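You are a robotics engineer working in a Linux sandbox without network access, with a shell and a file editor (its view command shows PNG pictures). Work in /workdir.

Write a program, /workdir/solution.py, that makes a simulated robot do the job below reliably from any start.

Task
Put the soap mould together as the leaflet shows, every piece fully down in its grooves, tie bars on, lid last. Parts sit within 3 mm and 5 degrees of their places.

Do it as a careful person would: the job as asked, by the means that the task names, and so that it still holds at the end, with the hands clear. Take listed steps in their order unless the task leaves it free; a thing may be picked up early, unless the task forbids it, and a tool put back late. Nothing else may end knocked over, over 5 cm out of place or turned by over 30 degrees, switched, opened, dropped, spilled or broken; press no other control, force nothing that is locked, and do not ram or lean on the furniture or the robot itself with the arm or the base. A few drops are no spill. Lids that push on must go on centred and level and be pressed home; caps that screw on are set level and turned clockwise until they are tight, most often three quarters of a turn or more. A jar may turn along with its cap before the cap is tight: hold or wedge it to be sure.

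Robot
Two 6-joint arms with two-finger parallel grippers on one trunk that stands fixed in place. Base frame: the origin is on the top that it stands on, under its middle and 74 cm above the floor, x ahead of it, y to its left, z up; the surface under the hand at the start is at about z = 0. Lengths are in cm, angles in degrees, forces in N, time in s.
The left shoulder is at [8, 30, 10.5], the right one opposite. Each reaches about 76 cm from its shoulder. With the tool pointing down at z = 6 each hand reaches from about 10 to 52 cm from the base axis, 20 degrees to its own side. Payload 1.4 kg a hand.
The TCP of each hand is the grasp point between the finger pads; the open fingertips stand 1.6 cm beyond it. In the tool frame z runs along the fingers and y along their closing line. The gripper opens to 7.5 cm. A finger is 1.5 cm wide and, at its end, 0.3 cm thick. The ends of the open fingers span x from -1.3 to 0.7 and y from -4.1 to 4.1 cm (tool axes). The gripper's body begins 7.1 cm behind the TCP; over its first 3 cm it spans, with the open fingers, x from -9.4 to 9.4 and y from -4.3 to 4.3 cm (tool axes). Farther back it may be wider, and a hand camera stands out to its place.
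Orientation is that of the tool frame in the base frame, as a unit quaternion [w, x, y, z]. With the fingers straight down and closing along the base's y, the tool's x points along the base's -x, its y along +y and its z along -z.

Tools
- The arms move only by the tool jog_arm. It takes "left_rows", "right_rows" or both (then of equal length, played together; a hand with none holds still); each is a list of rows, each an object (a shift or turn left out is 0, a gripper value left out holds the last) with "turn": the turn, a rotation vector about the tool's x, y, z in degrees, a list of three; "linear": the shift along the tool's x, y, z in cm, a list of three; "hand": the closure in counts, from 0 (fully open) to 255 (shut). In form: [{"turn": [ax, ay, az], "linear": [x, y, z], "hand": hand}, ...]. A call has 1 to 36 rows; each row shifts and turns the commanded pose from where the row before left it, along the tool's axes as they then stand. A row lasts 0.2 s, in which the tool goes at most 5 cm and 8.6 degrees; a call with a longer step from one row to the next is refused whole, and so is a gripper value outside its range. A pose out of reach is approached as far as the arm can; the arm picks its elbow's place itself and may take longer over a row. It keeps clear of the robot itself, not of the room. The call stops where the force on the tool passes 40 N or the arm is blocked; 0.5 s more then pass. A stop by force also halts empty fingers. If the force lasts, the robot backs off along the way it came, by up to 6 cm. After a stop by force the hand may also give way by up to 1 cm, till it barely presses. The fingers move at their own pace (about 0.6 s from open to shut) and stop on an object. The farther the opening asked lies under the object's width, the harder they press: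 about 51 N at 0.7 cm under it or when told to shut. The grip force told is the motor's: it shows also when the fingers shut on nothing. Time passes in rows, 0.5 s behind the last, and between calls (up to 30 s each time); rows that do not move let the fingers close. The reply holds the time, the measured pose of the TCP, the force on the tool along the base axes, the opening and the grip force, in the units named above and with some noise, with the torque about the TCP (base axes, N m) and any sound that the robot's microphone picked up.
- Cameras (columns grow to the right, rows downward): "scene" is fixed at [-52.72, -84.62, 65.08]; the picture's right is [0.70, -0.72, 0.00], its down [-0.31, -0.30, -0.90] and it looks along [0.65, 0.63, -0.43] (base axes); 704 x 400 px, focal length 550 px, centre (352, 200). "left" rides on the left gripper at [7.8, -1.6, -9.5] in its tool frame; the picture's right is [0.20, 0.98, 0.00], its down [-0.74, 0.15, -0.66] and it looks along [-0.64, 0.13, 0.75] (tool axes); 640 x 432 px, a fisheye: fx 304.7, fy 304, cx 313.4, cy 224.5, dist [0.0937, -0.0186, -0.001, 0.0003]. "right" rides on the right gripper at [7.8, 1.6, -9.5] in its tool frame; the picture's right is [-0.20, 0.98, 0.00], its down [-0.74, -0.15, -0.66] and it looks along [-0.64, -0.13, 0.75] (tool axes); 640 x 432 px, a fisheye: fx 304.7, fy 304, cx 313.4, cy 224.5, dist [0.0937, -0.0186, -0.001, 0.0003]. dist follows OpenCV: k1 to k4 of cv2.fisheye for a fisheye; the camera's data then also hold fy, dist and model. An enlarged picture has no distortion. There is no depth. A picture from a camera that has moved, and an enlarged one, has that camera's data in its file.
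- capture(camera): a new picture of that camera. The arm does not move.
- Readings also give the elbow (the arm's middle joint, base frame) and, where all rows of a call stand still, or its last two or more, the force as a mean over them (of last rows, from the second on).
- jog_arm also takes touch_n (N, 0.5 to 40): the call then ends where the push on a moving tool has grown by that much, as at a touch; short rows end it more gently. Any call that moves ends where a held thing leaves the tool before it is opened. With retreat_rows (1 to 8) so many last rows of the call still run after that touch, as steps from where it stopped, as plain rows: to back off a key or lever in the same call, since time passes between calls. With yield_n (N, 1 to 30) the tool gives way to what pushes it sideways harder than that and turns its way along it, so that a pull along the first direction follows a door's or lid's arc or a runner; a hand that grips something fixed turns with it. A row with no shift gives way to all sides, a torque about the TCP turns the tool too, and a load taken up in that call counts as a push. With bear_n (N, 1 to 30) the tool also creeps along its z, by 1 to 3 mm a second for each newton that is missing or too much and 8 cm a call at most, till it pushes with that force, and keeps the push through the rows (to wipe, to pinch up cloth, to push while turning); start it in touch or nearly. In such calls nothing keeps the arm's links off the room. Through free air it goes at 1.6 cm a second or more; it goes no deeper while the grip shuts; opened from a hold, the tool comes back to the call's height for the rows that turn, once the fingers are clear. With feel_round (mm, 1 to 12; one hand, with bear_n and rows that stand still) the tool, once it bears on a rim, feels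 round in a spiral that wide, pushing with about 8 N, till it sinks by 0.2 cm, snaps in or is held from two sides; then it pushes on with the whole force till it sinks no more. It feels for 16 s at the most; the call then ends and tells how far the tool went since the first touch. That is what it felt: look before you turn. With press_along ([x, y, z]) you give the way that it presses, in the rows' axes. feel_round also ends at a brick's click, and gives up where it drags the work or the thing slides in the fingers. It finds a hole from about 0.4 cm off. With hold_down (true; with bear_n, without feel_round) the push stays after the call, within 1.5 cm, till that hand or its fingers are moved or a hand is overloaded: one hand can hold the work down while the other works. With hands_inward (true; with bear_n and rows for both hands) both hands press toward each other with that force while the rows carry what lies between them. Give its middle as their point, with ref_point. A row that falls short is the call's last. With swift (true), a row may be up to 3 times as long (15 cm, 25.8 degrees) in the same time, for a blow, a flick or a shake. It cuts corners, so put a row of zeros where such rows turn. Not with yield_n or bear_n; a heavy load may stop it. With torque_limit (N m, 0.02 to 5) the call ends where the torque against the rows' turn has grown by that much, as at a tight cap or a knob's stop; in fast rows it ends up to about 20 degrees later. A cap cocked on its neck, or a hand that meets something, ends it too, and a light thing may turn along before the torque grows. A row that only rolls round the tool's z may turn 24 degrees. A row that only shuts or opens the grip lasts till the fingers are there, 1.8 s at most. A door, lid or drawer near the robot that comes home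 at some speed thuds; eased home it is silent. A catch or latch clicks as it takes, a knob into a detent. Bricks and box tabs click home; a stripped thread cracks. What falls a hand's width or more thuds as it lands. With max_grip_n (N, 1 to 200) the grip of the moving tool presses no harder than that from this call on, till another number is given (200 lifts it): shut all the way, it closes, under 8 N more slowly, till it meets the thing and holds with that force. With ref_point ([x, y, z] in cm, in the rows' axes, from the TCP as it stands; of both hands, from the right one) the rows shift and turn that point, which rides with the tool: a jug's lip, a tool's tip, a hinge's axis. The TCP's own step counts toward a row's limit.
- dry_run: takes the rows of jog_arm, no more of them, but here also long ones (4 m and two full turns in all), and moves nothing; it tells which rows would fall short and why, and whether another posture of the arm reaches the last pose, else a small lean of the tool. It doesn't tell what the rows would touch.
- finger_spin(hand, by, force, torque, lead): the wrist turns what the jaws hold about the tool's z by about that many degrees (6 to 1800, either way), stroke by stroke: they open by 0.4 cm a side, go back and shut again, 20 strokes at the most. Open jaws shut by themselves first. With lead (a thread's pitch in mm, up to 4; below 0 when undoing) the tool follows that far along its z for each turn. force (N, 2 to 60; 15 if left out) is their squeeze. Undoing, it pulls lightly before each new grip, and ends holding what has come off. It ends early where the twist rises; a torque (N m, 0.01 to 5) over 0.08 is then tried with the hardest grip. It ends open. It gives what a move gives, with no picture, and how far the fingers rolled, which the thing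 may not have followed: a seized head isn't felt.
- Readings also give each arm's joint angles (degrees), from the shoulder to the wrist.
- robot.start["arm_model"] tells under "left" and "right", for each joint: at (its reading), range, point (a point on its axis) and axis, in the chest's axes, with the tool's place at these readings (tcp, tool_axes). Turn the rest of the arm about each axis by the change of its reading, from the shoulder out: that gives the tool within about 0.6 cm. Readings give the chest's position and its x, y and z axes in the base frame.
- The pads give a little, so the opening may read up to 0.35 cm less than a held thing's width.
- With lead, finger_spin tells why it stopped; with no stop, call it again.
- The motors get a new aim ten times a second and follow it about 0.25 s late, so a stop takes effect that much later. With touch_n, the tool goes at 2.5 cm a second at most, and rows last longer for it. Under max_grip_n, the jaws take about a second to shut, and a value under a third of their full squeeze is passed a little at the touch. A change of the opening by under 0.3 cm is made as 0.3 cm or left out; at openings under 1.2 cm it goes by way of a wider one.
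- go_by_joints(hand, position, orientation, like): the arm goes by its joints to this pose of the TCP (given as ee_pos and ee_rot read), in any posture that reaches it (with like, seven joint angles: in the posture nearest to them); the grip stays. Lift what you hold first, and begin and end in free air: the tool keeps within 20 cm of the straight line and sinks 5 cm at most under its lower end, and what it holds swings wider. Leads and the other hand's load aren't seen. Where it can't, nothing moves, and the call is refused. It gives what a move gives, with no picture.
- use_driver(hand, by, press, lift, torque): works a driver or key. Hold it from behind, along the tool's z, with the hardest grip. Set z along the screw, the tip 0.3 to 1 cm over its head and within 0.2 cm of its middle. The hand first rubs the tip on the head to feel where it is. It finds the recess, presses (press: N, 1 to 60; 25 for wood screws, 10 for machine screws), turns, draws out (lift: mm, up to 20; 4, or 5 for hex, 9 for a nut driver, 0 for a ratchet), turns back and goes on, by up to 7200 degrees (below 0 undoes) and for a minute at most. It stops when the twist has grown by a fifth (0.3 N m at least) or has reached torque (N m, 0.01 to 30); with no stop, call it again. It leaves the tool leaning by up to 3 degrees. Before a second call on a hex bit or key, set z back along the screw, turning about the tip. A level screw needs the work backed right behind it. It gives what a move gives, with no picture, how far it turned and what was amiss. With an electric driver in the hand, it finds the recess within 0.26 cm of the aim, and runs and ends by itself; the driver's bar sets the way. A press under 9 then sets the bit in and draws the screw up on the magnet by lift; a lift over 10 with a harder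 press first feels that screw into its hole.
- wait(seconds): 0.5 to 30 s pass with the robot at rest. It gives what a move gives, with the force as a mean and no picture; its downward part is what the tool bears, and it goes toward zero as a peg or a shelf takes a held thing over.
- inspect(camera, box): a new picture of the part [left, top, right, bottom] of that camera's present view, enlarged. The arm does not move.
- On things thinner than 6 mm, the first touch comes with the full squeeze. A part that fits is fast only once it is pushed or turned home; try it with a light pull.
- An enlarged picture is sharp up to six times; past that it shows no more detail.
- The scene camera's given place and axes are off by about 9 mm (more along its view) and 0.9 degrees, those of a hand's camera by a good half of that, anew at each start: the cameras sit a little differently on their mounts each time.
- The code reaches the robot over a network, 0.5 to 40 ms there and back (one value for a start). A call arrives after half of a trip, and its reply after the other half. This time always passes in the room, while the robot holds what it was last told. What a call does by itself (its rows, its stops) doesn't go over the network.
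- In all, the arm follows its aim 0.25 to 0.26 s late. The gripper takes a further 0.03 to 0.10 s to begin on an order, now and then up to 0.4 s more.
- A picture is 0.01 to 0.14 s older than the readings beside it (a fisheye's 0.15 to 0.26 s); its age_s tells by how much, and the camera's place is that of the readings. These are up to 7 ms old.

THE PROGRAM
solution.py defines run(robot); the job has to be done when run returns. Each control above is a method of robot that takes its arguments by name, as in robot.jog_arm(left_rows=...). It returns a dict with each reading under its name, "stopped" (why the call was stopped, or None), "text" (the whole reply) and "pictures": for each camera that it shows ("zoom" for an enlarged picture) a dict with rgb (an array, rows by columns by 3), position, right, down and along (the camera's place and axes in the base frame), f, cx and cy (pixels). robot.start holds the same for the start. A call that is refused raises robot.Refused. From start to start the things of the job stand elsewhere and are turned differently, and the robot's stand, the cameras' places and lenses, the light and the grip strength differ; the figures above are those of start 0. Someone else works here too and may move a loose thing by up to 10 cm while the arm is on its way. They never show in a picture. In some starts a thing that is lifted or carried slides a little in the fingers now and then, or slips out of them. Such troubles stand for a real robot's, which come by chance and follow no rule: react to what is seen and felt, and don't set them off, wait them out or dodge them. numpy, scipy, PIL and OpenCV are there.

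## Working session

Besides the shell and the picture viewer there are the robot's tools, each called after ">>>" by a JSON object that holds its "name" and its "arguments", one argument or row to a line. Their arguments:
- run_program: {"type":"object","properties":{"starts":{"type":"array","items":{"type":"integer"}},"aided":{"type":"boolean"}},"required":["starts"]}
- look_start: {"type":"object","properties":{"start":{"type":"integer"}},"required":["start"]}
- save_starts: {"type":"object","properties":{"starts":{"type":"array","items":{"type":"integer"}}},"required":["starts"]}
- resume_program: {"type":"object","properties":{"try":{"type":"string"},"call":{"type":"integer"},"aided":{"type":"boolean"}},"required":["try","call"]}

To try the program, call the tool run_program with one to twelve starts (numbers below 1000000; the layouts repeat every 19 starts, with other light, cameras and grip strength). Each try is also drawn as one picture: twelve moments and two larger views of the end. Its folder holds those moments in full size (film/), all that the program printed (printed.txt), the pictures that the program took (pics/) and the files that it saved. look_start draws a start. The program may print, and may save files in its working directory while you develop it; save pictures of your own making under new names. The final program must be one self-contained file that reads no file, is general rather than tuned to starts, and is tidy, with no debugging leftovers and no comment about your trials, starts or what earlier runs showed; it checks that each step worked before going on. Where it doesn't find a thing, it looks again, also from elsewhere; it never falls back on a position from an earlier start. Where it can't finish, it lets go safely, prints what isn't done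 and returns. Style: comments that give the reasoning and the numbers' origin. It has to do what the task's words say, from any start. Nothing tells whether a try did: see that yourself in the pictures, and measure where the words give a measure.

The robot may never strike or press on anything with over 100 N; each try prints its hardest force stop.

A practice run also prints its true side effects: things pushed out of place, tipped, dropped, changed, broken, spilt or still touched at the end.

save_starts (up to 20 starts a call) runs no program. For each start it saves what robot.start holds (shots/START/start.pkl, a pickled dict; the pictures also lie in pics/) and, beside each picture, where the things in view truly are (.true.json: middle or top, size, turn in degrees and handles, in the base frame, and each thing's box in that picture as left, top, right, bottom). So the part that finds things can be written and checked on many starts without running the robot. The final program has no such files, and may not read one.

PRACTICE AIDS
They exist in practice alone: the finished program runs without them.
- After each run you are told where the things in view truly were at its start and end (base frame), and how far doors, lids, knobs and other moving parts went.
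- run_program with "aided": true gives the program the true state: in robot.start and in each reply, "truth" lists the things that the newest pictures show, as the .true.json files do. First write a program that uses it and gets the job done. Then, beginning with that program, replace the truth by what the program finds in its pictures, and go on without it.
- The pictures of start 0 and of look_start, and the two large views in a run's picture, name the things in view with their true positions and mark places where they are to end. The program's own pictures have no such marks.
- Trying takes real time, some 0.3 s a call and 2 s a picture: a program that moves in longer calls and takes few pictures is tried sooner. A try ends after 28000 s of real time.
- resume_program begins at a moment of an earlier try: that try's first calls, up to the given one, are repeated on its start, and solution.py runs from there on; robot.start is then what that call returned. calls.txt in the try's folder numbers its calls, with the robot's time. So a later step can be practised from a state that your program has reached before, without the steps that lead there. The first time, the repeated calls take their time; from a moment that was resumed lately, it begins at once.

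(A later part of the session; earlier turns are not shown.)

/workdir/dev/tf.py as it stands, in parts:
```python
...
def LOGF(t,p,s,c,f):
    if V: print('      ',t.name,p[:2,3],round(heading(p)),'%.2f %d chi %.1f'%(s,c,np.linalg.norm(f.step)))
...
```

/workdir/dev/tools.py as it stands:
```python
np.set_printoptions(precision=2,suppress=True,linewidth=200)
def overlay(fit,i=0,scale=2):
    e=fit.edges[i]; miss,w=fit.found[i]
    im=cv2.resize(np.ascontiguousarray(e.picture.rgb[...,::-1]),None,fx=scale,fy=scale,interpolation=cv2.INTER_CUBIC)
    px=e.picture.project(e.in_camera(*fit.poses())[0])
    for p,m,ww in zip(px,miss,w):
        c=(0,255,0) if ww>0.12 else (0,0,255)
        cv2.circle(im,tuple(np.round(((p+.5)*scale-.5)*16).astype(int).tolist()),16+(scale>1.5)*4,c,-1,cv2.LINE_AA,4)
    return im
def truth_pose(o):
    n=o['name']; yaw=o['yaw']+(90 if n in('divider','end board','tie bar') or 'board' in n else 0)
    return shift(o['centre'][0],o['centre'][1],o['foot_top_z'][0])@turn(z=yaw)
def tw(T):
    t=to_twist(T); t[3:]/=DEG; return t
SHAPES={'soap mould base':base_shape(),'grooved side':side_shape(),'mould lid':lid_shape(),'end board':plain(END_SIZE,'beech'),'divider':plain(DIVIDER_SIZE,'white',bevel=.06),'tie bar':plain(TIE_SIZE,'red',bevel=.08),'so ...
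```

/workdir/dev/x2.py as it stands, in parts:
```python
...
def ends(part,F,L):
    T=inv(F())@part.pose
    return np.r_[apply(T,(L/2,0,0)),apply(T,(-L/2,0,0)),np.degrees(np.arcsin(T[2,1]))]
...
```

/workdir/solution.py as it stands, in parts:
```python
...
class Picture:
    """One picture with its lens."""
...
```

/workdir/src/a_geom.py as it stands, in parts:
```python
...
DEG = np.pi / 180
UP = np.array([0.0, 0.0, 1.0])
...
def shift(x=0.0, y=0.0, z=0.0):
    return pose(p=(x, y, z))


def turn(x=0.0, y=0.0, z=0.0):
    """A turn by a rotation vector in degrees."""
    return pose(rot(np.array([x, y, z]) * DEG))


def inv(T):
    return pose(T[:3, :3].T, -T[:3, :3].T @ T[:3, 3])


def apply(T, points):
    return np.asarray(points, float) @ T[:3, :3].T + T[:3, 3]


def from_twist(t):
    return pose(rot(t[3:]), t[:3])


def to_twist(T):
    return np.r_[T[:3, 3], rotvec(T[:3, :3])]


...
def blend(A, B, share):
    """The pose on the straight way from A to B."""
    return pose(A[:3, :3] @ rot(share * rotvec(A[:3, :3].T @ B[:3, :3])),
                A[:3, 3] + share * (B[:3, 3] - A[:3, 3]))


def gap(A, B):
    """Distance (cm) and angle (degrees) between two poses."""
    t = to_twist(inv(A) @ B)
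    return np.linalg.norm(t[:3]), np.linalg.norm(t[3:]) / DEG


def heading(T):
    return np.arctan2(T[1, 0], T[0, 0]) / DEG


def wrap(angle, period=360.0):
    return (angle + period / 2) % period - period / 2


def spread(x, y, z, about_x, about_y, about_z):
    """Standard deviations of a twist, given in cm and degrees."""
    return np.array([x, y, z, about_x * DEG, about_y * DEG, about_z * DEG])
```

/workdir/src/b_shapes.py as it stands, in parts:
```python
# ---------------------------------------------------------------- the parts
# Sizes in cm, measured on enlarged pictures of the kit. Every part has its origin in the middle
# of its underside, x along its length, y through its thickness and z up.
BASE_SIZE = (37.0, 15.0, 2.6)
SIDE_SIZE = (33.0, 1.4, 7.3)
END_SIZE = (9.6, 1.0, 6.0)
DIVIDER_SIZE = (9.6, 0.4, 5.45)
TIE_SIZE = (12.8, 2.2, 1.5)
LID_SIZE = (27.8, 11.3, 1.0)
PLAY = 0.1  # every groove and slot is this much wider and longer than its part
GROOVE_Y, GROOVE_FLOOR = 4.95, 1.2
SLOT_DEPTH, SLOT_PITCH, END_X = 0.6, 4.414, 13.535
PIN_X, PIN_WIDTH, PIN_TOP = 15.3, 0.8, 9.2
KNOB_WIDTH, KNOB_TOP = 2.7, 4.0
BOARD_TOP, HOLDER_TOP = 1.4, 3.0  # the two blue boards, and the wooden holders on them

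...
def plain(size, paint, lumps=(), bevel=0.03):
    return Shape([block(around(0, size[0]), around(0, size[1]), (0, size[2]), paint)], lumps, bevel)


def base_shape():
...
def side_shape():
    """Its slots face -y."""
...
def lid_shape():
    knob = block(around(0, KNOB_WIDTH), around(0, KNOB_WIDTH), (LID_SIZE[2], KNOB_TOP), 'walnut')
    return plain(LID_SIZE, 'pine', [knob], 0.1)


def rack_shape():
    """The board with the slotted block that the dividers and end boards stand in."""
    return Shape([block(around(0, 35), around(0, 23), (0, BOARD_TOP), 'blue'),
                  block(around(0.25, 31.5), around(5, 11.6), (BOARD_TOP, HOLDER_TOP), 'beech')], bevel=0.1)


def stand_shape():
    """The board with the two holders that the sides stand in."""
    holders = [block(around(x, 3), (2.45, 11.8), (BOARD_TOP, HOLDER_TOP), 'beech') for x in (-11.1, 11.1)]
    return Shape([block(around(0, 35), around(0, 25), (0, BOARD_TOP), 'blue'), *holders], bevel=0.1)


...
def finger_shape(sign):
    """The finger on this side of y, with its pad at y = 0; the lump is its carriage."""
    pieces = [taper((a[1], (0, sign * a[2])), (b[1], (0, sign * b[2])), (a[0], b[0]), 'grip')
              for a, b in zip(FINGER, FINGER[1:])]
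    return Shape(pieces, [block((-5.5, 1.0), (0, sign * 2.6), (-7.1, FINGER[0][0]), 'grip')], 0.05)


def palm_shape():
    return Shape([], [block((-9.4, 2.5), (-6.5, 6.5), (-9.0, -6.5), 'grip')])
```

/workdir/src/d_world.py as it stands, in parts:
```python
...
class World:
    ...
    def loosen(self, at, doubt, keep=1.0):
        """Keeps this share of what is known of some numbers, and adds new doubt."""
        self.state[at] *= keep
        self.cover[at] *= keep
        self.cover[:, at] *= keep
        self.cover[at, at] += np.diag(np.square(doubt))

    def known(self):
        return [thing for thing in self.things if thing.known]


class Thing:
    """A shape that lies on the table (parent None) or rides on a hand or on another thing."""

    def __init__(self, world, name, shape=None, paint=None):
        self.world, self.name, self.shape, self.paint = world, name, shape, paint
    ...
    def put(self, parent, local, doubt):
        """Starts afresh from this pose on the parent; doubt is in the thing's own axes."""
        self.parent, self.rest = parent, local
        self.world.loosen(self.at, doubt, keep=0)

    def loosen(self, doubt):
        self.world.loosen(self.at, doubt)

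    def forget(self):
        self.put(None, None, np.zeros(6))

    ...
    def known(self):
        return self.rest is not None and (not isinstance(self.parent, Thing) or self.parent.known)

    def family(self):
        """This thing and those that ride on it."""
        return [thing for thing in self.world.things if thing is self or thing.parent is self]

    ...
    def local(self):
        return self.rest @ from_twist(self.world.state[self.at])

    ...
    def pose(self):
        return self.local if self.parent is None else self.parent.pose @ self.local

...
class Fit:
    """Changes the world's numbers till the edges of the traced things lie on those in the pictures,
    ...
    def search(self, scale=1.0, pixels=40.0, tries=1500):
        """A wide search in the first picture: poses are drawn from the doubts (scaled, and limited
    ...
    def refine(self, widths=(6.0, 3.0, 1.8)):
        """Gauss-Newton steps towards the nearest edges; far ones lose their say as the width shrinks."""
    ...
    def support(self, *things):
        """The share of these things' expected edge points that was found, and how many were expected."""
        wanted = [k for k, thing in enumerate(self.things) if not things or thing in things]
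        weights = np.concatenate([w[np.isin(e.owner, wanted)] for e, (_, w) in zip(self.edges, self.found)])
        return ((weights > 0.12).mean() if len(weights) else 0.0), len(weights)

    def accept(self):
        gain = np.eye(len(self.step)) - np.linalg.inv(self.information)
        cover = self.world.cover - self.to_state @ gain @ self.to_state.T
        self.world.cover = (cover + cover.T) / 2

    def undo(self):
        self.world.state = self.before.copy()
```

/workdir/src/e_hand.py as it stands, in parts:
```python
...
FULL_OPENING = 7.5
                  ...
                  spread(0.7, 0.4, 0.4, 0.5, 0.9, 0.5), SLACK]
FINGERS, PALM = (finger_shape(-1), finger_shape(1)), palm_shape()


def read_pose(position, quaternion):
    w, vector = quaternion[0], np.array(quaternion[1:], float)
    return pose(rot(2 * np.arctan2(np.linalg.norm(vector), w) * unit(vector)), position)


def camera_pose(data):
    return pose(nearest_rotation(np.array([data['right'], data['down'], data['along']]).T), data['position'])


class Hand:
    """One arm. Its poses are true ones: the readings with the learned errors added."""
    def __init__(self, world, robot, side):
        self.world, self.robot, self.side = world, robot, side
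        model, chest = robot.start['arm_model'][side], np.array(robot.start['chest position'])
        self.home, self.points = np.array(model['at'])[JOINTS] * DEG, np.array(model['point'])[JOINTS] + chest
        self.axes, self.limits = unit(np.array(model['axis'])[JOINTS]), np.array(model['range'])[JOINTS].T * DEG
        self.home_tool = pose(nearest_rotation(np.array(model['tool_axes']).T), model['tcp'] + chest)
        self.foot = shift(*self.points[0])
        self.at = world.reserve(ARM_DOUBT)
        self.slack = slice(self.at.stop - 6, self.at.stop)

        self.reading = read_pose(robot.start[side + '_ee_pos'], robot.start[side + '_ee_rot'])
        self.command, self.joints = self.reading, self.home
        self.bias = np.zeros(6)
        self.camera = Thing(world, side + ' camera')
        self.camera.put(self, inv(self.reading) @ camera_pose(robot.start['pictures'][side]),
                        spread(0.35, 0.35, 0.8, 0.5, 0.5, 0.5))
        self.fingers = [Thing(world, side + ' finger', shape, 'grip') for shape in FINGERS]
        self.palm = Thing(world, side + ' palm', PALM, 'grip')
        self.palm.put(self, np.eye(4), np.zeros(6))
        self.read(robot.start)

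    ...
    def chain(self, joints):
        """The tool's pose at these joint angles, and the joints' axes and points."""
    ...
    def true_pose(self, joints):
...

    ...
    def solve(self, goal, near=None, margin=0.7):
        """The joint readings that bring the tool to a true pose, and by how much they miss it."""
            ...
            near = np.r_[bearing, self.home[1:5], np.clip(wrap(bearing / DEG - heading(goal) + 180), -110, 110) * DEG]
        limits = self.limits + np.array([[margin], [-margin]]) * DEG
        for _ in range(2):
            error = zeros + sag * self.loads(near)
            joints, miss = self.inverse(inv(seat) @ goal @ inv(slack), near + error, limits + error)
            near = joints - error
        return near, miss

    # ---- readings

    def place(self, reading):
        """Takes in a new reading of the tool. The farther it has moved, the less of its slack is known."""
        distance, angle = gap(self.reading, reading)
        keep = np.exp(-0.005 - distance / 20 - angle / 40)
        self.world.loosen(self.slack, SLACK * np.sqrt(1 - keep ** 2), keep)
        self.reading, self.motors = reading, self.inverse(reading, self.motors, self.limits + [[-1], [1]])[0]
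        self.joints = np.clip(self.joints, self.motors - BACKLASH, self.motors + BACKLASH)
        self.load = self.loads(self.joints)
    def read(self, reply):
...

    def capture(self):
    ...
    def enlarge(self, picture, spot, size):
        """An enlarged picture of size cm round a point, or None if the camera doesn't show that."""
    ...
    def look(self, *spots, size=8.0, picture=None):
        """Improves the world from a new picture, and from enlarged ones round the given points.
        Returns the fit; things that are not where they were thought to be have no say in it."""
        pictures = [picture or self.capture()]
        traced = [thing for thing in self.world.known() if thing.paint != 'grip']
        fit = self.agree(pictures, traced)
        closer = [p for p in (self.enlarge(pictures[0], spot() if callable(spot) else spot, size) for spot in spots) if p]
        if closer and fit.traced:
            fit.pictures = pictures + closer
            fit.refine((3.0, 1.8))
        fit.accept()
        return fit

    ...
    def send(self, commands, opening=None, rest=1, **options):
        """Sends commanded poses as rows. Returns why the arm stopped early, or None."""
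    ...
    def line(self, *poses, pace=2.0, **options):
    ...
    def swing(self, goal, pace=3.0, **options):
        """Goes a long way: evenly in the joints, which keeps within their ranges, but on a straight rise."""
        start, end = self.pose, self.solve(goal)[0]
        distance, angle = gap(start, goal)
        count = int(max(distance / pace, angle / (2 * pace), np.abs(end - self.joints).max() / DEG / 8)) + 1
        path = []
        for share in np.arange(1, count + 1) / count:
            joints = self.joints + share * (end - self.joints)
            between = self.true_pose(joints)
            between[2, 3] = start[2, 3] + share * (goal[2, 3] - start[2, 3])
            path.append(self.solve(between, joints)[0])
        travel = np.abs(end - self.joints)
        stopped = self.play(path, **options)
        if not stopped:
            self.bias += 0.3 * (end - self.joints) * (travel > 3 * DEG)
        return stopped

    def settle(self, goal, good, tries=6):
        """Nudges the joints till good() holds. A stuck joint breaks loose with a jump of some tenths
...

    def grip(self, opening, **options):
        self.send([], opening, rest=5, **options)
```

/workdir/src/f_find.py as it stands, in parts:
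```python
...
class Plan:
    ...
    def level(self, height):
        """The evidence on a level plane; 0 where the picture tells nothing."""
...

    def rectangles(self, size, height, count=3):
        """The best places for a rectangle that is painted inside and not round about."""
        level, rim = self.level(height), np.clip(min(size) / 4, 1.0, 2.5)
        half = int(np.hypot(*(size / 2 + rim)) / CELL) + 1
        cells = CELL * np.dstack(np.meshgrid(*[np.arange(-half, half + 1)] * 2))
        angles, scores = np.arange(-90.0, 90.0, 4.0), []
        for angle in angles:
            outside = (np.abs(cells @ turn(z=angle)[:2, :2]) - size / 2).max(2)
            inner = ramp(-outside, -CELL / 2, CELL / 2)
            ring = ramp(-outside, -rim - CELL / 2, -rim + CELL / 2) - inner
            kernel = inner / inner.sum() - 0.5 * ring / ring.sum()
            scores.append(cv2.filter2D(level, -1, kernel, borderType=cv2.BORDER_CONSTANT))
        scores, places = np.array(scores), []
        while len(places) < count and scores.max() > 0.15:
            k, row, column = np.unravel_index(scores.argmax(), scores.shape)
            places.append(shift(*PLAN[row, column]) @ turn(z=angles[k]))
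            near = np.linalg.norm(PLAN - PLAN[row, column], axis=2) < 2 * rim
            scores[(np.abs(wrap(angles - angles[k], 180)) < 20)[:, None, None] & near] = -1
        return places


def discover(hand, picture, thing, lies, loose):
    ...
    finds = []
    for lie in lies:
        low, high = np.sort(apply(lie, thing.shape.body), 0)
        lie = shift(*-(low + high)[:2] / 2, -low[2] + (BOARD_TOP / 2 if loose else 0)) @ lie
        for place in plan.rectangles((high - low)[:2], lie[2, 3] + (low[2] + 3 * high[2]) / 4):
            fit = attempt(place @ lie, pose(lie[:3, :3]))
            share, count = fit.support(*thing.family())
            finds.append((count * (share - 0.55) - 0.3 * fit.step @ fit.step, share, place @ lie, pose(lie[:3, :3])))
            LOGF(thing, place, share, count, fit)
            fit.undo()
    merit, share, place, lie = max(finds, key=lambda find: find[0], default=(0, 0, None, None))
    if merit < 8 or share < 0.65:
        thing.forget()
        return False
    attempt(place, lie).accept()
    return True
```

```bash
cd /workdir; python3 - <<'E'
p='src/b_shapes.py'; s=open(p).read()
s=s.replace("PIN_X, PIN_WIDTH, PIN_TOP = 15.3, 0.8, 9.2\n","PIN_X, PIN_WIDTH, PIN_TOP = 15.3, 0.8, 9.2\nMOULD_TOP = GROOVE_FLOOR + SIDE_SIZE[2]\n")
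open(p,'w').write(s)

p='src/f_find.py'; s=open(p).read()
s=s.replace("def rectangles(self, size, height, count=3):","def rectangles(self, size, height, count=6):").replace("axis=2) < 2 * rim","axis=2) < rim + 1")
s=s.replace("    if merit < 8 or share < 0.65:","    if merit < 0.5 * np.ptp(thing.shape.body, axis=0).sum() or share < 0.65:")
s=s.replace("            LOGF(thing, place, share, count, fit)\n","")
open(p,'w').write(s)

p='src/e_hand.py'; s=open(p).read()
s=s.replace('''FINGERS, PALM = (finger_shape(-1), finger_shape(1)), palm_shape()
''','''FINGERS, PALM = (finger_shape(-1), finger_shape(1)), palm_shape()
BODY = np.array([(x, y, -7.1) for x in np.linspace(-9.4, 9.4, 11) for y in np.linspace(-4.3, 4.3, 5)])


class Trouble(Exception):
    """A step did not come out as it should."""


def aimed(lean):
    """A tool that points down and leans ahead along x, with its camera behind it."""
    return turn(y=180 - lean)
''')
s=s.replace('''        self.bias = np.zeros(6)
''','''        self.bias, self.held = np.zeros(6), None
''')
s=s.replace('''    # ---- readings
''','''    def reaches(self, *poses, margin=3.0):
        return all(self.solve(goal, margin=margin)[1] < 0.05 for goal in poses)

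    def room(self, tool, opening, apart=()):
        """The least distance of the hand in this pose from the table and from things."""
        fingers = [shape.points[::6] + (0, sign * opening / 2, 0) for sign, shape in zip((-1, 1), FINGERS)]
        points = apply(tool, np.vstack([BODY, *fingers]))
        return min(points[:, 2].min(), self.world.room(points, apart))

    # ---- readings
''')
s=s.replace("self.enlarge(pictures[0], spot() if callable(spot) else spot, size)","self.enlarge(pictures[0], apply(spot[0].pose, spot[1]), size)")
s=s.replace("from enlarged ones round the given points.","from enlarged ones round spots (thing, point).")
s=s.replace('''            between = self.true_pose(joints)
            between[2, 3] = start[2, 3] + share * (goal[2, 3] - start[2, 3])
''','''            between = upright(self.true_pose(joints)) @ blend(inv(upright(start)) @ start, inv(upright(goal)) @ goal, share)
''').replace("which keeps within their ranges, but on a straight rise.","which keeps within their ranges, but with an\n        even change of height and lean.")
s=s.replace('''    def grip(self, opening, **options):
        self.send([], opening, rest=5, **options)
''','''    def relax(self):
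        """Stops pushing against whatever the hand has met."""
        self.send([self.chain(self.joints + self.bias)[0]])

    def grip(self, opening, **options):
        self.send([], opening, rest=5, **options)
''')
open(p,'w').write(s)

p='src/a_geom.py'; s=open(p).read()
s=s.replace('''def wrap(''','''def upright(T):
    """The level pose on the table below T, with its heading."""
    return shift(*T[:2, 3]) @ turn(z=heading(T))


def wrap(''')
open(p,'w').write(s)

p='src/d_world.py'; s=open(p).read()
s=s.replace('''        return [thing for thing in self.things if thing.known]
''','''        return [thing for thing in self.things if thing.known]

    def room(self, points, apart=()):
        """The least distance of these points from the things, but for the hands and those named."""
        return min([thing.shape.distance(apply(inv(thing.pose), points)).min() for thing in self.known()
                    if thing.paint != 'grip' and thing not in apart], default=np.inf)
''')
s=s.replace('''    def accept(self):
''','''    def confirms(self, *things):
        """Whether the pictures show enough of these things where they are thought to be."""
        share, count = self.support(*things)
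        return count >= 15 and share >= 0.55

    def accept(self):
''')
open(p,'w').write(s)
E
cat > src/g_seat.py <<'E'
# ---------------------------------------------------------------- putting a held part into its place
# The arm is too soft to slide a part that it presses on, and a blocked part must not be forced.
# So a part is lined up by eye just above its place and lowered lightly. If it doesn't sink, it
# is lifted and tried again a little aside. A slant lets one corner go in before the other.

ASIDE = (0.0, 0.07, -0.07, 0.0, 0.14, -0.14, 0.04, -0.04, 0.21, -0.21)  # steps under the 1 mm of play


class Seating:
    """Poses are the held part's in the frame of its seat, both turned so that x points away from
    the camera: the part has a far end at +x and a near end at -x."""

    def __init__(self, job, hand, seat, half):
        self.job, self.hand, self.part, self.seat = job, hand, hand.held, seat
        self.flip = turn(z=180 * (self.part.local[0, 0] > 0))
        self.far, self.near = np.array([half, 0, 0]), np.array([-half, 0, 0])

    def now(self):
        return inv(self.seat()) @ self.part.pose @ self.flip

    def at(self, end):
        return apply(self.now(), end)

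    def tool(self, target):
        return self.seat() @ target @ self.flip @ inv(self.part.local)

    def slanted(self, end, x, z, slant, far_y=0.0, near_y=0.0):
        """The pose with this end moved by x and z, the far end sloping down, and the ends moved aside."""
        aside = shift(y=(far_y + near_y) / 2) @ turn(z=(far_y - near_y) / (2 * self.far[0]) / DEG)
        return aside @ shift(end[0] + x, 0, z) @ turn(y=slant) @ shift(-end[0])

    def move(self, *targets, pace):
        self.job.go(self.hand, *map(self.tool, targets), pace=pace)

    def look(self, *ends):
        self.job.look_at_mould(self.hand, *[(self.part, apply(self.flip, end)) for end in ends])

    def align(self, target, far_limits, near_limits, ends):
        """Nudges till a picture shows both ends within their limits of the target, or for a while."""
        def good():
            return all((np.abs(self.at(end) - apply(target, end)) < limits).all()
                       for end, limits in ((self.far, far_limits), (self.near, near_limits)))
        for _ in range(4):
            self.look(*ends)
            if good():
                return
            self.hand.settle(self.tool(target), good)

    def feed(self, trials, end, sunk, far_limits, near_limits, ends):
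        """Tries pairs of poses, above and below the entry, till this end sinks under a height."""
        for above, below in trials:
            self.move(above, pace=0.6)
            self.align(above, far_limits, near_limits, ends)
            self.move(below, pace=0.2)
            self.look()
            if self.at(end)[2] < sunk:
                return
        raise Trouble(f'the {self.part.name} would not go in')

    def down(self, x=0.0):
        """Lowers a part that has entered. It is led 3 mm too far, which the soft arm turns into a few newtons."""
        for wiggle in (0.0, 1.0, -1.0):
            self.move(self.slanted(self.far, x, -0.3, 0) @ turn(y=wiggle), pace=0.4)
            self.look()
            if max(self.at(self.far)[2], self.at(self.near)[2]) < 0.3:
                return
            self.move(shift(z=0.3) @ self.now(), pace=0.3)
        raise Trouble(f'the {self.part.name} sticks before it is down')


def seat_side(seating):
    """The far corner goes into the groove short of its end. Sliding it up to that end brings the
    near corner over the groove, and the walls guide the lower edge as it comes level."""
    s, rim = seating, BASE_SIZE[2] - GROOVE_FLOOR
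    s.job.fly(s.hand, s.tool(s.slanted(s.far, -0.8, rim + 4, 4)))
    s.look()
    s.feed([(s.slanted(s.far, -0.8, rim + 0.7, 4, y, y), s.slanted(s.far, -0.8, 0.2, 4, y, y)) for y in ASIDE],
           s.far, rim - 0.5, (0.4, 0.035, 0.3), (0.4, 0.15, 0.6), [])
    for push in (0.3, 0.6, 0.9):
        s.move(s.slanted(s.far, push, 0.2, 4), s.slanted(s.far, push, 0.1, 1), s.slanted(s.far, 0.1, -0.2, 0), pace=0.2)
        s.look()
        if s.at(s.near)[2] < rim - 0.5:
            return s.down()
        s.move(s.slanted(s.far, 0.0, 0.0, 4), pace=0.4)
    raise Trouble('the side would not go into its groove')


def seat_plate(seating):
    """The far corner goes into its slot first. The loose far side then leans away by up to 5 mm,
    which leaves the near corner a wide way in, 3 mm short of its slot's bottom."""
    s, rim = seating, MOULD_TOP - BASE_SIZE[2]
    s.job.fly(s.hand, s.tool(s.slanted(s.far, -0.3, rim + 3, 10)))
    s.look()
    s.feed([(s.slanted(s.far, -0.3, rim + 0.55, 10, y, y), s.slanted(s.far, -0.3, rim - 1.0, 10, y, y)) for y in ASIDE],
           s.far, rim - 0.35, (0.2, 0.03, 0.25), (0.3, 0.06, 0.5), [s.far, s.near])
    far_y = np.clip(s.at(s.far)[1], -0.1, 0.1)
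    s.feed([(s.slanted(s.near, 0.25, rim + 0.5, 10, far_y, y), s.slanted(s.near, 0.25, rim - 1.0, 6, far_y, y))
            for y in ASIDE], s.near, rim - 0.35, (0.5, 0.15, 0.5), (0.17, 0.03, 0.25), [s.near])
    s.move(s.slanted(s.near, 0.1, rim - 2.2, 0), pace=0.3)
    s.down()


def seat_tie(seating):
    """The pins' chamfers catch a hole from 2 mm off, so the bar goes onto both at once."""
    s, rim = seating, PIN_TOP - SIDE_SIZE[2]
    s.job.fly(s.hand, s.tool(shift(z=rim + 3)))
    s.look()
    offsets = [(0, 0), (0, 0), (0.2, 0), (-0.2, 0), (0, 0.2), (0, -0.2), (0, 0), (0.35, 0), (-0.35, 0)]
    s.feed([(shift(x, y, rim + 0.5), shift(x, y, rim - 1.2)) for x, y in offsets],
           np.zeros(3), rim - 0.6, (0.08, 0.06, 0.25), (0.08, 0.06, 0.25), [s.near])
    s.down()


def seat_lid(seating):
    """The tie bars leave the lid 3 mm at each end; below them it is lined up once more."""
    s, rim = seating, TIE_SIZE[2]
    s.job.fly(s.hand, s.tool(shift(z=rim + 3)))
    s.look()
    s.feed([(shift(z=rim + 0.6), shift(z=0.5))] * 4, np.zeros(3), rim - 0.6, (0.12, 0.15, 0.4), (0.12, 0.15, 0.4), [])
    s.align(shift(z=0.45), (0.08, 0.1, 0.3), (0.08, 0.1, 0.3), [])
    s.down()


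E
cat > src/h_job.py <<'E'
# ---------------------------------------------------------------- the job

SKY = 11.6  # the highest things, the pins, reach up to 10.6
# Here the sides point away from the left shoulder and the cross pieces away from the right one.
# Lowering a part then moves only joints that don't shift it across its groove.
BEST_PLACE = shift(27, 6) @ turn(z=-32)
LEAFLET_X, POLE_RADIUS = 49.0, 5.0  # where the leaflet may begin, and the foot of the robot's trunk
STILL, HALF_TURN, ON_EDGE = np.eye(4), turn(z=180), turn(x=90)
IN_HAND = spread(0.3, 0.03, 0.3, 0.3, 3, 0.3)  # the pads hold a part's faces, but it may slide along them
SIDE_GRASP = shift(z=5.8) @ aimed(18)


def plate_grasp(plate):
    """Ahead of the middle and leaning well, so that the camera sees both lower corners."""
    return shift(1.5, 0, plate.shape.body[1, 2] - 1.0) @ aimed(25)


class Job:
    def __init__(self, robot):
        self.world = world = World()
        self.left, self.right = Hand(world, robot, 'left'), Hand(world, robot, 'right')
        for hand in (self.left, self.right):  # the fingers in view tell how the camera sits
            Fit(world, hand.camera, [Picture(robot.start['pictures'][hand.side])], hand.fingers).search().refine().accept()

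        def parts(count, name, shape, paint):
            return [Thing(world, name, shape, paint) for _ in range(count)]
        self.base = Thing(world, 'base', base_shape(), 'beech')
        self.stand, self.rack = Thing(world, 'stand', stand_shape(), 'blue'), Thing(world, 'rack', rack_shape(), 'blue')
        self.lid = Thing(world, 'lid', lid_shape(), 'pine')
        self.sides = parts(2, 'side', side_shape(), 'pine')
        self.ends = parts(2, 'end board', plain(END_SIZE, 'beech'), 'beech')
        self.dividers = parts(5, 'divider', plain(DIVIDER_SIZE, 'white', bevel=0.06), 'white')
        self.ties = parts(2, 'tie bar', plain(TIE_SIZE, 'red', bevel=0.08), 'red')
        # The holders' slots, measured like the parts; the pictures have to confirm what stands in them.
        for side, y, facing in zip(self.sides, (4.5, 10.0), (HALF_TURN, STILL)):
            side.put(self.stand, shift(0, y, BOARD_TOP) @ facing, spread(0.3, 0.1, 0.02, 0.3, 0.1, 0.3))
        for k, plate in enumerate(self.dividers + self.ends):
            plate.put(self.rack, shift(4.6 * k - 13.6, 5, BOARD_TOP) @ turn(z=90), spread(0.1, 0.1, 0.02, 0.5, 0.1, 0.5))

    # ---- moving

    def go(self, hand, *poses, **options):
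        self.check(hand, hand.line(*poses, **options))

    def check(self, hand, stopped):
        if hand.held and hand.opening < hand.width - 0.2:
            raise Trouble(f'the {hand.held.name} slipped out')
        if stopped:
            raise Trouble(f'the {hand.side} arm was stopped ({stopped})')

    def raised(self, hand, tool):
        """This pose, lifted till the hand and its load pass over everything."""
        lowest = tool[2, 3] - 1.8
        if hand.held:
            corners = np.stack(np.meshgrid(*hand.held.shape.body.T), -1).reshape(-1, 3)
            lowest = min(lowest, apply(tool @ hand.held.local, corners)[:, 2].min())
        return shift(z=max(SKY + 2 * (self.lid.parent is self.base) - lowest, 0)) @ tool

    def rise(self, hand):
        if self.raised(hand, hand.pose)[2, 3] > hand.pose[2, 3] + 0.5:
            self.go(hand, self.raised(hand, hand.pose))

    def fly(self, hand, goal, opening=None):
        self.rise(hand)
        self.check(hand, hand.swing(self.raised(hand, goal), opening=opening))
        if hand.pose[2, 3] > goal[2, 3] + 1:
            self.go(hand, goal)

    def outlook(self, hand, bearing):
        """From here the camera sees the table from about 12 to 50 cm out."""
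        return shift(*hand.points[0, :2]) @ turn(z=bearing) @ shift(17, 0, 20) @ aimed(15)

    def park(self, hand):
        self.fly(hand, self.outlook(hand, 20 if hand is self.left else -20), FULL_OPENING)

    def vantages(self, hand, spot):
        """Poses within reach that show a spot of the table well, from different directions."""
        out = np.asarray(spot)[:2] - hand.points[0, :2]
        poses = [shift(*spot[:2]) @ turn(z=np.arctan2(out[1], out[0]) / DEG + angle) @ shift(-back, 0, 18) @ aimed(lean)
                 for back, lean in ((6, 10), (1, 3), (12, 22)) for angle in (0, 50, -50, 90, -90)]
        return [p for p in poses if np.linalg.norm(p[:2, 3] - hand.points[0, :2]) > 15 and p[0, 3] < LEAFLET_X
                and hand.reaches(p)]

    # ---- looking

    def seek(self, hand, things, poses):
        """Looks from these poses (None: from where the hand is) till all the things are found."""
        for view in poses:
            if view is not None:
                self.fly(hand, view, FULL_OPENING)
            picture = hand.capture()
            hand.look(picture=picture)
            for thing in things:
                if not thing.known:
                    board = thing in (self.stand, self.rack)
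                    lies = [STILL, HALF_TURN] if board else [STILL, ON_EDGE] if thing in self.ties else [STILL]
                    discover(hand, picture, thing, lies, loose=not board and thing is not self.base)
            if all(thing.known for thing in things):
                return True
        return False

    def survey(self):
        left, right = self.left, self.right
        for hand, things, bearings in ((left, [self.base], (-50, -70, -30)), (left, [self.stand, self.lid], (20, 0, 35, -20)),
                                       (right, [self.base], (55,)), (right, [self.rack], (0, 15, -15))):
            if not self.seek(hand, things, [self.outlook(hand, bearing) for bearing in bearings]):
                raise Trouble('not found: ' + ', '.join(thing.name for thing in things if not thing.known))
        self.seek(right, self.ties, [None, self.outlook(right, -20)])

    def find_again(self, hand, thing):
        """Seeks a thing round its last place, and then over all of the table that the hand overlooks."""
        spots = [thing.pose[:2, 3]] if thing.known else []
        sign = 1 if hand is self.left else -1
        spots += [(x, sign * y) for x, y in ((35, 40), (50, 36), (18, 42), (32, 15), (32, -5))]
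        thing.forget()
        views = [view for k, spot in enumerate(spots) for view in self.vantages(hand, spot)[:2 if k else 3]]
        if not self.seek(hand, [thing], views):
            raise Trouble(f'the {thing.name} was not found')

    def look_in_hand(self, hand, picture):
        """Fits the held part by itself, as the many edges behind it would drown a slip."""
        for doubt in (IN_HAND / 2, 3 * IN_HAND):
            hand.held.loosen(doubt)
            fit = Fit(self.world, hand.camera, [picture], [hand.held]).search().refine()
            if fit.confirms():
                return fit.accept()
            fit.undo()

    def look_at_mould(self, hand, *spots):
        """Everything that the held part touches gives way a little, so each look starts with new doubt."""
        self.base.loosen(spread(0.05, 0.05, 0, 0, 0, 0.15))
        for side in self.sides:
            if side.parent is self.base:
                side.loosen(spread(0.03, 0.02, 0, 1, 0, 0.05))
        picture = hand.capture()
        if hand.held:
            self.look_in_hand(hand, picture)
        return hand.look(*spots, size=5, picture=picture)

    # ---- taking

    def approach(self, hand, thing, grasp, opening):
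        """Brings the open fingers round a thing in stages. False if it is no longer where it was."""
        self.fly(hand, self.raised(hand, shift(z=8) @ thing.pose @ grasp), opening)
        for height, pace in ((8, 2), (3.5, 2), (0, 1)):
            self.go(hand, shift(z=height) @ thing.pose @ grasp, pace=pace)
            if thing.parent is None:
                thing.loosen(spread(0.15, 0.15, 0.03, 0.3, 0.3, 0.7))
            fit = hand.look()
            if thing not in fit.traced or height and not fit.confirms(thing):
                return False
        limits = spread(0.3, 0.1, 0.25, 0.7, 1.0, 0.7)
        hand.settle(thing.pose @ grasp, lambda: (np.abs(to_twist(inv(thing.pose @ grasp) @ hand.pose)) < limits).all(), 3)
        return True

    def grasp(self, hand, thing, choose, width, spare):
        """Closes the fingers on a thing, with the grasp that choose() gives for where it now lies."""
        for _ in range(4):
            if thing.known:
                grasp = choose()
                if self.approach(hand, thing, grasp, width + spare):
                    hand.grip(0)
                    if abs(hand.opening - width + 0.1) < 0.25:  # the pads give by 1 mm
                        return grasp
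                    hand.grip(width + spare)
            self.find_again(hand, thing.parent if thing.parent in (self.stand, self.rack) else thing)
        raise Trouble(f'the {thing.name} could not be gripped')

    def take(self, hand, part, choose, width, spare):
        grasp = self.grasp(hand, part, choose, width, spare)
        # The pads square the part up between them; along them it stays where it was.
        off = to_twist(inv(part.pose @ grasp) @ hand.pose) * [1, 0, 1, 0, 1, 0]
        tool, depth = part.pose @ grasp @ from_twist(off), 2.5 if part.parent is not self.base else 6.5
        part.put(hand, inv(grasp @ from_twist(off)), spread(0.15, 0.08, 0.15, 0.7, 1.0, 0.7))
        if part is self.lid:  # a ball for a knob squares nothing up
            part.loosen(spread(0.2, 0.2, 0.1, 2, 2, 3))
        hand.held, hand.width = part, hand.opening
        self.go(hand, shift(z=depth) @ tool, pace=0.8)
        self.rise(hand)
        picture = hand.capture()
        self.look_in_hand(hand, picture)
        hand.look(picture=picture)

    def release(self, hand, spare):
        """Lets go of the held part where it is, and draws the fingers up past it."""
        part, hand.held = hand.held, None
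        hand.relax()
        part.put(None, part.pose, spread(0.3, 0.3, 0.3, 2, 2, 2))
        hand.grip(min(hand.opening + spare, FULL_OPENING))
        self.go(hand, shift(z=6) @ hand.pose)

    def best_grasp(self, hand, part, grasps, opening, places):
        """The first of these grasps with room for the hand, that reaches the part and one of its places."""
        def fits(grasp, room):
            tools = [shift(z=z) @ part.pose @ grasp for z in (0, 2, 8)]
            return (min(hand.room(tool, opening, [part]) for tool in tools) > room
                    and hand.reaches(*tools, shift(z=SKY + 2 - tools[0][2, 3]) @ tools[0])
                    and any(hand.reaches(place @ grasp, shift(z=4) @ place @ grasp) for place in places))
        for room in (0.3, 0.0):
            for grasp in grasps:
                if fits(grasp, room):
                    return grasp
        raise Trouble(f'the {part.name} lies where the hand cannot take it')

    # ---- the base

    def base_room(self, place):
        """The least distance of the base in this place from other things, the trunk and the arms' feet."""
        outline = self.base.shape.points[::25] * [1, 1, 0]
        points = apply(place, np.vstack([outline + z * UP for z in (0.7, 2.0)]))
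        feet = [(np.zeros(2), POLE_RADIUS), (self.left.points[0, :2], 9.0), (self.right.points[0, :2], 9.0)]
        return min(self.world.room(points, self.base.family()), LEAFLET_X + 4 - points[:, 0].max(),
                   *[np.linalg.norm(points[:, :2] - middle, axis=1).min() - radius for middle, radius in feet])

    def workable(self, place):
        plates = [place @ shift(x, 0, z) @ turn(z=90) @ turn(y=slant) @ plate_grasp(self.ends[0])
                  for x in (-PIN_X, PIN_X) for z, slant in ((BASE_SIZE[2], 0), (SKY + 1, 10))]
        sides = [place @ shift(0, y, z) @ turn(y=4) @ SIDE_GRASP for y in (-GROOVE_Y, GROOVE_Y) for z in (0, SKY + 1)]
        return self.right.reaches(*plates) and self.left.reaches(*sides)

    def choose_place(self):
        """The place nearest to the best one that the base can be slid to."""
        def cost(place):
            distance, angle = gap(place, BEST_PLACE)
            return distance + angle / 3
        now = upright(self.base.pose)
        if cost(now) < 4 and self.workable(now):
            return now
        places = [shift(x, y) @ BEST_PLACE @ turn(z=angle) for x in np.arange(-6, 7, 1.5) for y in np.arange(-9, 7, 1.5)
                  for angle in range(-24, 45, 4)]
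        least = min(self.base_room(now), 2.0) - 0.3
        for place in sorted(places, key=cost):
            if (self.base_room(place) > 2.5 and all(self.base_room(blend(now, place, k / 8)) > least for k in range(1, 8))
                    and self.workable(place)):
                return place
        return now

    def bring_base(self):
        """Slides the base, held by a rim, to where both arms work well on it."""
        base = self.base
        for _ in range(3):
            if abs(wrap(heading(base.pose) - heading(BEST_PLACE))) > 90:  # both its ends are alike
                base.put(None, base.pose @ HALF_TURN, spread(0.3, 0.3, 0.02, 0.1, 0.1, 1))
            goal = self.choose_place()
            if gap(base.pose, goal)[0] < 1.5 and gap(base.pose, goal)[1] < 4:
                break
            rim = (GROOVE_Y + (SIDE_SIZE[1] + PLAY) / 2 + BASE_SIZE[1] / 2) / 2
            ways = [(hand, shift(0, y, 3.2) @ flip @ aimed(0)) for hand in (self.left, self.right)
                    for y in (-rim, rim) for flip in (STILL, HALF_TURN)]

            def strain(way):
                solved = [way[0].solve(blend(base.pose, goal, share) @ way[1], margin=5) for share in (0, 0.5, 1)]
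                return sum(1000 * miss for _, miss in solved) + max(abs(joints[5]) for joints, _ in solved)
            hand, grasp = min(ways, key=strain)
            if self.approach(hand, base, grasp, 3.2):
                self.drag(hand, goal)
            else:
                self.find_again(hand, base)
            self.park(hand)
        if not self.workable(upright(base.pose)):
            raise Trouble('the base could not be brought within reach of both arms')

    def drag(self, hand, goal):
        """Friction holds the soft arm back by centimetres, so its command is led by what it lags."""
        base, lead = self.base, np.zeros(6)
        hand.grip(0)
        grasp = inv(base.pose) @ hand.pose
        for step in range(40 * (hand.opening > 1)):
            distance, angle = gap(base.pose, goal)
            if distance < 1 and angle < 2.5:
                break
            wanted = hand.solve(blend(base.pose, goal, 1 / max(distance / 1.5, angle / 4, 1)) @ grasp, hand.joints)[0]
            stopped = hand.send([hand.chain(joints + lead)[0] for joints in ((hand.joints + wanted) / 2, wanted)], rest=0)
            lead = 0.95 * (lead + 0.7 * (wanted - hand.joints))
            base.put(None, upright(hand.pose @ inv(grasp)), spread(0.5, 0.5, 0.03, 0.3, 0.3, 3))
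            if stopped or hand.opening < 1:
                break
            if step % 3 == 2:
                hand.look()
                grasp = upright(inv(base.pose) @ hand.pose @ inv(grasp)) @ grasp
        hand.relax()
        hand.grip(3.2)
        self.go(hand, shift(z=8) @ hand.pose)
        base.loosen(spread(0.5, 0.5, 0, 0, 0, 3))
        if not hand.look().confirms(base):
            self.find_again(hand, base)

    # ---- the pieces

    def across(self, x, z):
        """The seat of a cross piece: between the tops of the two sides as they now stand."""
        near, far = sorted((apply(side.pose, (x * np.sign(side.local[0, 0]), 0, SIDE_SIZE[2])) for side in self.sides),
                           key=lambda point: apply(inv(self.base.pose), point)[1])
        return shift(*(near + far)[:2] / 2, z) @ turn(z=np.arctan2(*(far - near)[1::-1]) / DEG)

    def fit(self, hand, part, choose, width, spare, seat, half, insert):
        """Takes a part, puts it in and makes sure that it sits right, or else does it again."""
        for _ in range(3):
            if not hand.held:
                self.take(hand, part, choose, width, spare)
            seating = Seating(self, hand, seat, half)
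            try:
                insert(seating)
            except Trouble as trouble:
                print('Trying again:', trouble)
                self.rise(hand)
                continue
            place = inv(self.base.pose) @ seat() @ seating.flip
            self.release(hand, spare)
            part.put(self.base, place, spread(0.15, 0.1, 0.4, 1, 1.5, 0.7))
            fit = self.look_at_mould(hand)
            distance, angle = gap(place, part.local)
            if fit.confirms(part) and distance < 0.25 and angle < 3:
                return
            print(f'Trying again: the {part.name} does not sit right')
        raise Trouble(f'the {part.name} could not be put in')

    def fit_side(self, side):
        # Its slots have to face the middle, so the way that they face now decides its groove.
        flip = turn(z=180 * (side.pose[0, 0] < 0))
        y = GROOVE_Y * flip[0, 0]
        self.fit(self.left, side, lambda: flip @ SIDE_GRASP, SIDE_SIZE[1], 2.2,
                 lambda: self.base.pose @ shift(0, y, GROOVE_FLOOR), SIDE_SIZE[0] / 2, seat_side)

    def fit_plate(self, plate, x):
        self.fit(self.right, plate, lambda: turn(z=180 * (plate.pose[1, 0] < 0)) @ plate_grasp(plate),
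                 np.ptp(plate.shape.body[:, 1]), 1.8, lambda: self.across(x, BASE_SIZE[2]), END_SIZE[0] / 2, seat_plate)

    def fit_tie(self, tie, x):
        grasps = [flip @ shift(along, 0, z) @ aimed(lean) for z in (2.1, 2.5) for along in (0, 1.5, -1.5, 3, -3)
                  for lean in (15, 8, 25, 0) for flip in (STILL, HALF_TURN)]

        def choose():
            places = [self.across(x, MOULD_TOP) @ flip for flip in (STILL, HALF_TURN)]
            return self.best_grasp(self.right, tie, grasps, TIE_SIZE[1] + 2, places)
        self.fit(self.right, tie, choose, TIE_SIZE[1], 2.0, lambda: self.across(x, MOULD_TOP), GROOVE_Y, seat_tie)

    def fit_lid(self):
        # Held crosswise, the lid leaves the camera a view of both tie bars.
        grasps = [flip @ turn(z=angle) @ shift(z=3.0) @ aimed(15) for angle in (-70, -50, -30, -10, 10, 30, 50, 70)
                  for flip in (STILL, HALF_TURN)]

        def seat():
            return self.base.pose @ shift(z=MOULD_TOP)
        self.fit(self.left, self.lid, lambda: self.best_grasp(self.left, self.lid, grasps, 5.7, [seat(), seat() @ HALF_TURN]),
                 KNOB_WIDTH, 3.0, seat, LID_SIZE[0] / 2, seat_lid)

    def steps(self):
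        """The leaflet's steps in their order, each with its name."""
        yield 'finding the parts', self.survey
        yield 'placing the base', self.bring_base
        for side in self.sides:
            yield 'side', lambda: self.fit_side(side)
        yield 'clearing the left hand', lambda: self.park(self.left)
        for plate, x in zip(self.ends + self.dividers, [-END_X, END_X, *SLOT_PITCH * np.arange(-2, 3)]):
            yield plate.name, lambda: self.fit_plate(plate, x)
        for tie, x in zip(self.ties, (-PIN_X, PIN_X)):
            yield 'tie bar', lambda: self.fit_tie(tie, x)
        yield 'clearing the right hand', lambda: self.park(self.right)
        yield 'lid', self.fit_lid
        yield 'clearing the left hand', lambda: self.park(self.left)


E
cat > src/z_run.py <<'E'
def run(robot):
    job = Job(robot)
    for name, step in job.steps():
        step()
E
cat > dev/harness.py <<'E'

# ======== dev harness
import pickle,time,traceback
LOG=[]; SAVE=[True]; NOTE=[]; ROB=[None]
def note(*a): NOTE.append(' '.join(str(x) for x in a))
class Rec:
    def __init__(s,robot): s.r=robot; s.start=robot.start; s.Refused=robot.Refused; LOG.append(('start',{},robot.start)); s.truth=robot.start.get('truth'); s.n=0
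    def __getattr__(s,n):
        def f(**k):
            r=getattr(s.r,n)(**k); s.n+=1
            if 'truth' in r and n=='capture': s.truth=r['truth']
            if r.get('stopped'): print('STOPPED',s.n,r['stopped']); note('STOPPED',s.n,r['text'])
            LOG.append((n,k,{a:b for a,b in r.items() if a!='pictures'}|({'pictures':{c:{a:b for a,b in p.items() if a!='rgb'} for c,p in r['pictures'].items()}} if 'pictures' in r else {}))); return r
        return f
def wrapm(cls,name):
    def d(g):
        old=getattr(cls,name); setattr(cls,name,lambda self,*a,**k: g(old,self,*a,**k))
    return d
@wrapm(Hand,'look')
def _(old,self,*a,**k):
    before=self.camera.pose; fit=old(self,*a,**k); n=self.robot.n
    drop=[t.name for t in self.world.known() if t not in fit.traced and t.paint!='grip']
    note('     look',n,self.side,'%.2f %d'%fit.support(),'inn',tw(inv(before)@self.camera.pose),'chi %.1f'%np.linalg.norm(fit.step),drop or '')
    if SAVE[0]:
        ims=[overlay(fit,0,1.48)[:639]]+[cv2.resize(overlay(fit,i,1),(639,639)) for i in range(1,len(fit.edges))]
        cv2.imwrite('o%03d.jpg'%n,np.hstack(ims),[1,80])
    return fit
def show(s,tag):
    T=s.now(); h=s.hand
    note(' ',h.robot.n,tag,'far',s.at(s.far)-s.far,'near',s.at(s.near)-s.near,'roll %.1f'%np.degrees(T[2,1]),'F',h.force,'tilt',np.array([np.degrees(t.local[2,1]) for t in s.job.sides]).round(1))
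@wrapm(Seating,'look')
def _(old,s,*a,**k):
    p=s.at(s.far)[1],s.at(s.near)[1]; old(s,*a,**k); show(s,'look (%.2f %.2f)'%p)
@wrapm(Seating,'move')
def _(old,s,*a,**k): old(s,*a,**k); show(s,'move')
PECK=[]
@wrapm(Seating,'feed')
def _(old,s,trials,*a,**k):
    PECK.append(0)
    def gen():
        for t in trials: PECK[-1]+=1; note('  trial',PECK[-1]); yield t
    return old(s,gen(),*a,**k)
@wrapm(Job,'look_in_hand')
def _(old,s,hand,*a,**k):
    b=hand.held.local; r=old(s,hand,*a,**k); d=tw(inv(b)@hand.held.local); note('     inhand',d,'w',hand.opening)
    if np.abs(d[:3]).max()>.35 or np.abs(d[3:]).max()>3: print('SLID',hand.robot.n,hand.held.name,d)
    return r
@wrapm(Hand,'grip')
def _(old,h,*a,**k): old(h,*a,**k); note('  grip',h.robot.n,a,h.opening,h.squeeze)
@wrapm(Job,'approach')
def _(old,s,hand,thing,grasp,*a,**k):
    r=old(s,hand,thing,grasp,*a,**k); note('  approach',hand.robot.n,thing.name,r,tw(inv(thing.pose@grasp)@hand.pose),'grasp',grasp[:3,3],round(heading(grasp))); return r
@wrapm(Job,'find_again')
def _(old,s,hand,thing,*a,**k): print('FIND',hand.robot.n,thing.name); note('FIND',hand.robot.n,thing.name); return old(s,hand,thing,*a,**k)
_disc=discover
def discover(hand,picture,thing,*a,**k):
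    r=_disc(hand,picture,thing,*a,**k); note('  discover',hand.robot.n,thing.name,r,*((thing.pose[:3,3],round(heading(thing.pose)),thing.pose[2,:3]) if r else ())); return r
_steps=Job.steps; SUM=[]
def steps(job):
    for name,step in _steps(job):
        def f(name=name,step=step):
            note('=====',name,ROB[0].n); PECK.clear(); n=ROB[0].n
            try: return step()
            finally:
                if PECK: SUM.append('%s%s'%(name[0],'/'.join(map(str,PECK))))
                if name=='placing the base': SUM.append('B(%.0f,%.0f,%.0f)'%(*job.base.pose[:2,3],heading(job.base.pose)))
                note('  placed',[(t.name[0],*tw(inv(t.rest)@t.local).round(2).tolist()) for t in job.base.family()[1:]][-1:])
        yield name,f
Job.steps=steps
_run=run
def run(robot):
    ROB[0]=Rec(robot)
    try: _run(ROB[0])
    except Exception: print(ROB[0].n,''.join(traceback.format_exc().splitlines(True)[-5:])); note(traceback.format_exc())
    finally: print(' '.join(SUM)); pickle.dump(LOG,open('log.pkl','wb')); open('note.txt','w').write('\n'.join(NOTE))
E
cat > dev/mk.sh <<'E'
#!/bin/bash
cd /workdir; cat src/[a-z]_*.py dev/tools.py dev/harness.py "$@" > solution.py; python3 -m py_compile solution.py && wc -l solution.py
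E
python3 - <<'E'
p='/workdir/src/e_hand.py'; s=open(p).read()
s=s.replace("self.bias, self.held = np.zeros(6), None","self.bias, self.held, self.width = np.zeros(6), None, 0.0")
open(p,'w').write(s)
E
dev/mk.sh
```

```text
1558 solution.py
```

>>> {"name": "run_program", "arguments": {
  "starts": [22],
  "aided": true
}}

```text
start 22: the program ran to its end; ended at 21 s after 13 calls; force stops 0; side effects: none; picture: runs/012_start22/film.png
truly, at the start (base frame, cm): soap mould base middle [25.8, 6.7, 1.3], turned -31.0 degrees; grooved side middle [39.3, 54.1, 6.0], turned 8.0 degrees; grooved side middle [40.1, 48.6, 6.0], turned -172.0 degrees; mould lid middle [40.3, 37.6, 3.4], turned -1.0 degrees; end board middle [50.0, -20.7, 4.4], turned 1.0 degrees; end board middle [45.4, -20.8, 4.4], turned 1.0 degrees; divider middle [40.8, -20.9, 4.2], turned 1.0 degrees; divider middle [36.2, -21.0, 4.2], turned 1.0 degrees; divider middle [31.6, -21.1, 4.2], turned 1.0 degrees; divider middle [27.0, -21.2, 4.2], turned 1.0 degrees; divider middle [22.4, -21.3, 4.2], turned 1.0 degrees; tie bar middle [26.2, -38.3, 2.0], turned 41.0 degrees; tie bar middle [42.1, -35.5, 2.2], turned -120.0 degrees; soap mould dividers board middle [36.1, -26.0, 1.5], turned -89.0 degrees; soap mould sides board middle [40.7, 44.2, 1.5], turned -82.0 degrees; leaflet middle [64.5, 7.0, 13.3], turned -90.0 degrees
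truly, at the end (base frame, cm): soap mould base middle [25.8, 6.7, 1.3], turned -31.0 degrees; grooved side middle [39.3, 54.1, 6.0], turned 8.0 degrees; grooved side middle [40.1, 48.6, 6.0], turned -172.0 degrees; mould lid middle [40.3, 37.6, 3.4], turned -1.0 degrees; end board middle [50.0, -20.7, 4.4], turned 1.0 degrees; end board middle [45.4, -20.8, 4.4], turned 1.0 degrees; divider middle [40.8, -20.9, 4.2], turned 1.0 degrees; divider middle [36.2, -21.0, 4.2], turned 1.0 degrees; divider middle [31.6, -21.1, 4.2], turned 1.0 degrees; divider middle [27.0, -21.2, 4.2], turned 1.0 degrees; divider middle [22.4, -21.3, 4.2], turned 1.0 degrees; tie bar middle [26.2, -38.3, 2.0], turned 41.0 degrees; tie bar middle [42.1, -35.5, 2.2], turned -120.0 degrees; soap mould dividers board middle [36.1, -26.0, 1.5], turned -89.0 degrees; soap mould sides board middle [40.7, 44.2, 1.5], turned -82.0 degrees
13     try: return step()
                ~~~~^^
  File "solution.py", line 1362, in bring_base
    raise Trouble('the base could not be brought within reach of both arms')
<run_path>.Trouble: the base could not be brought within reach of both arms

B(26,6,-33)
```

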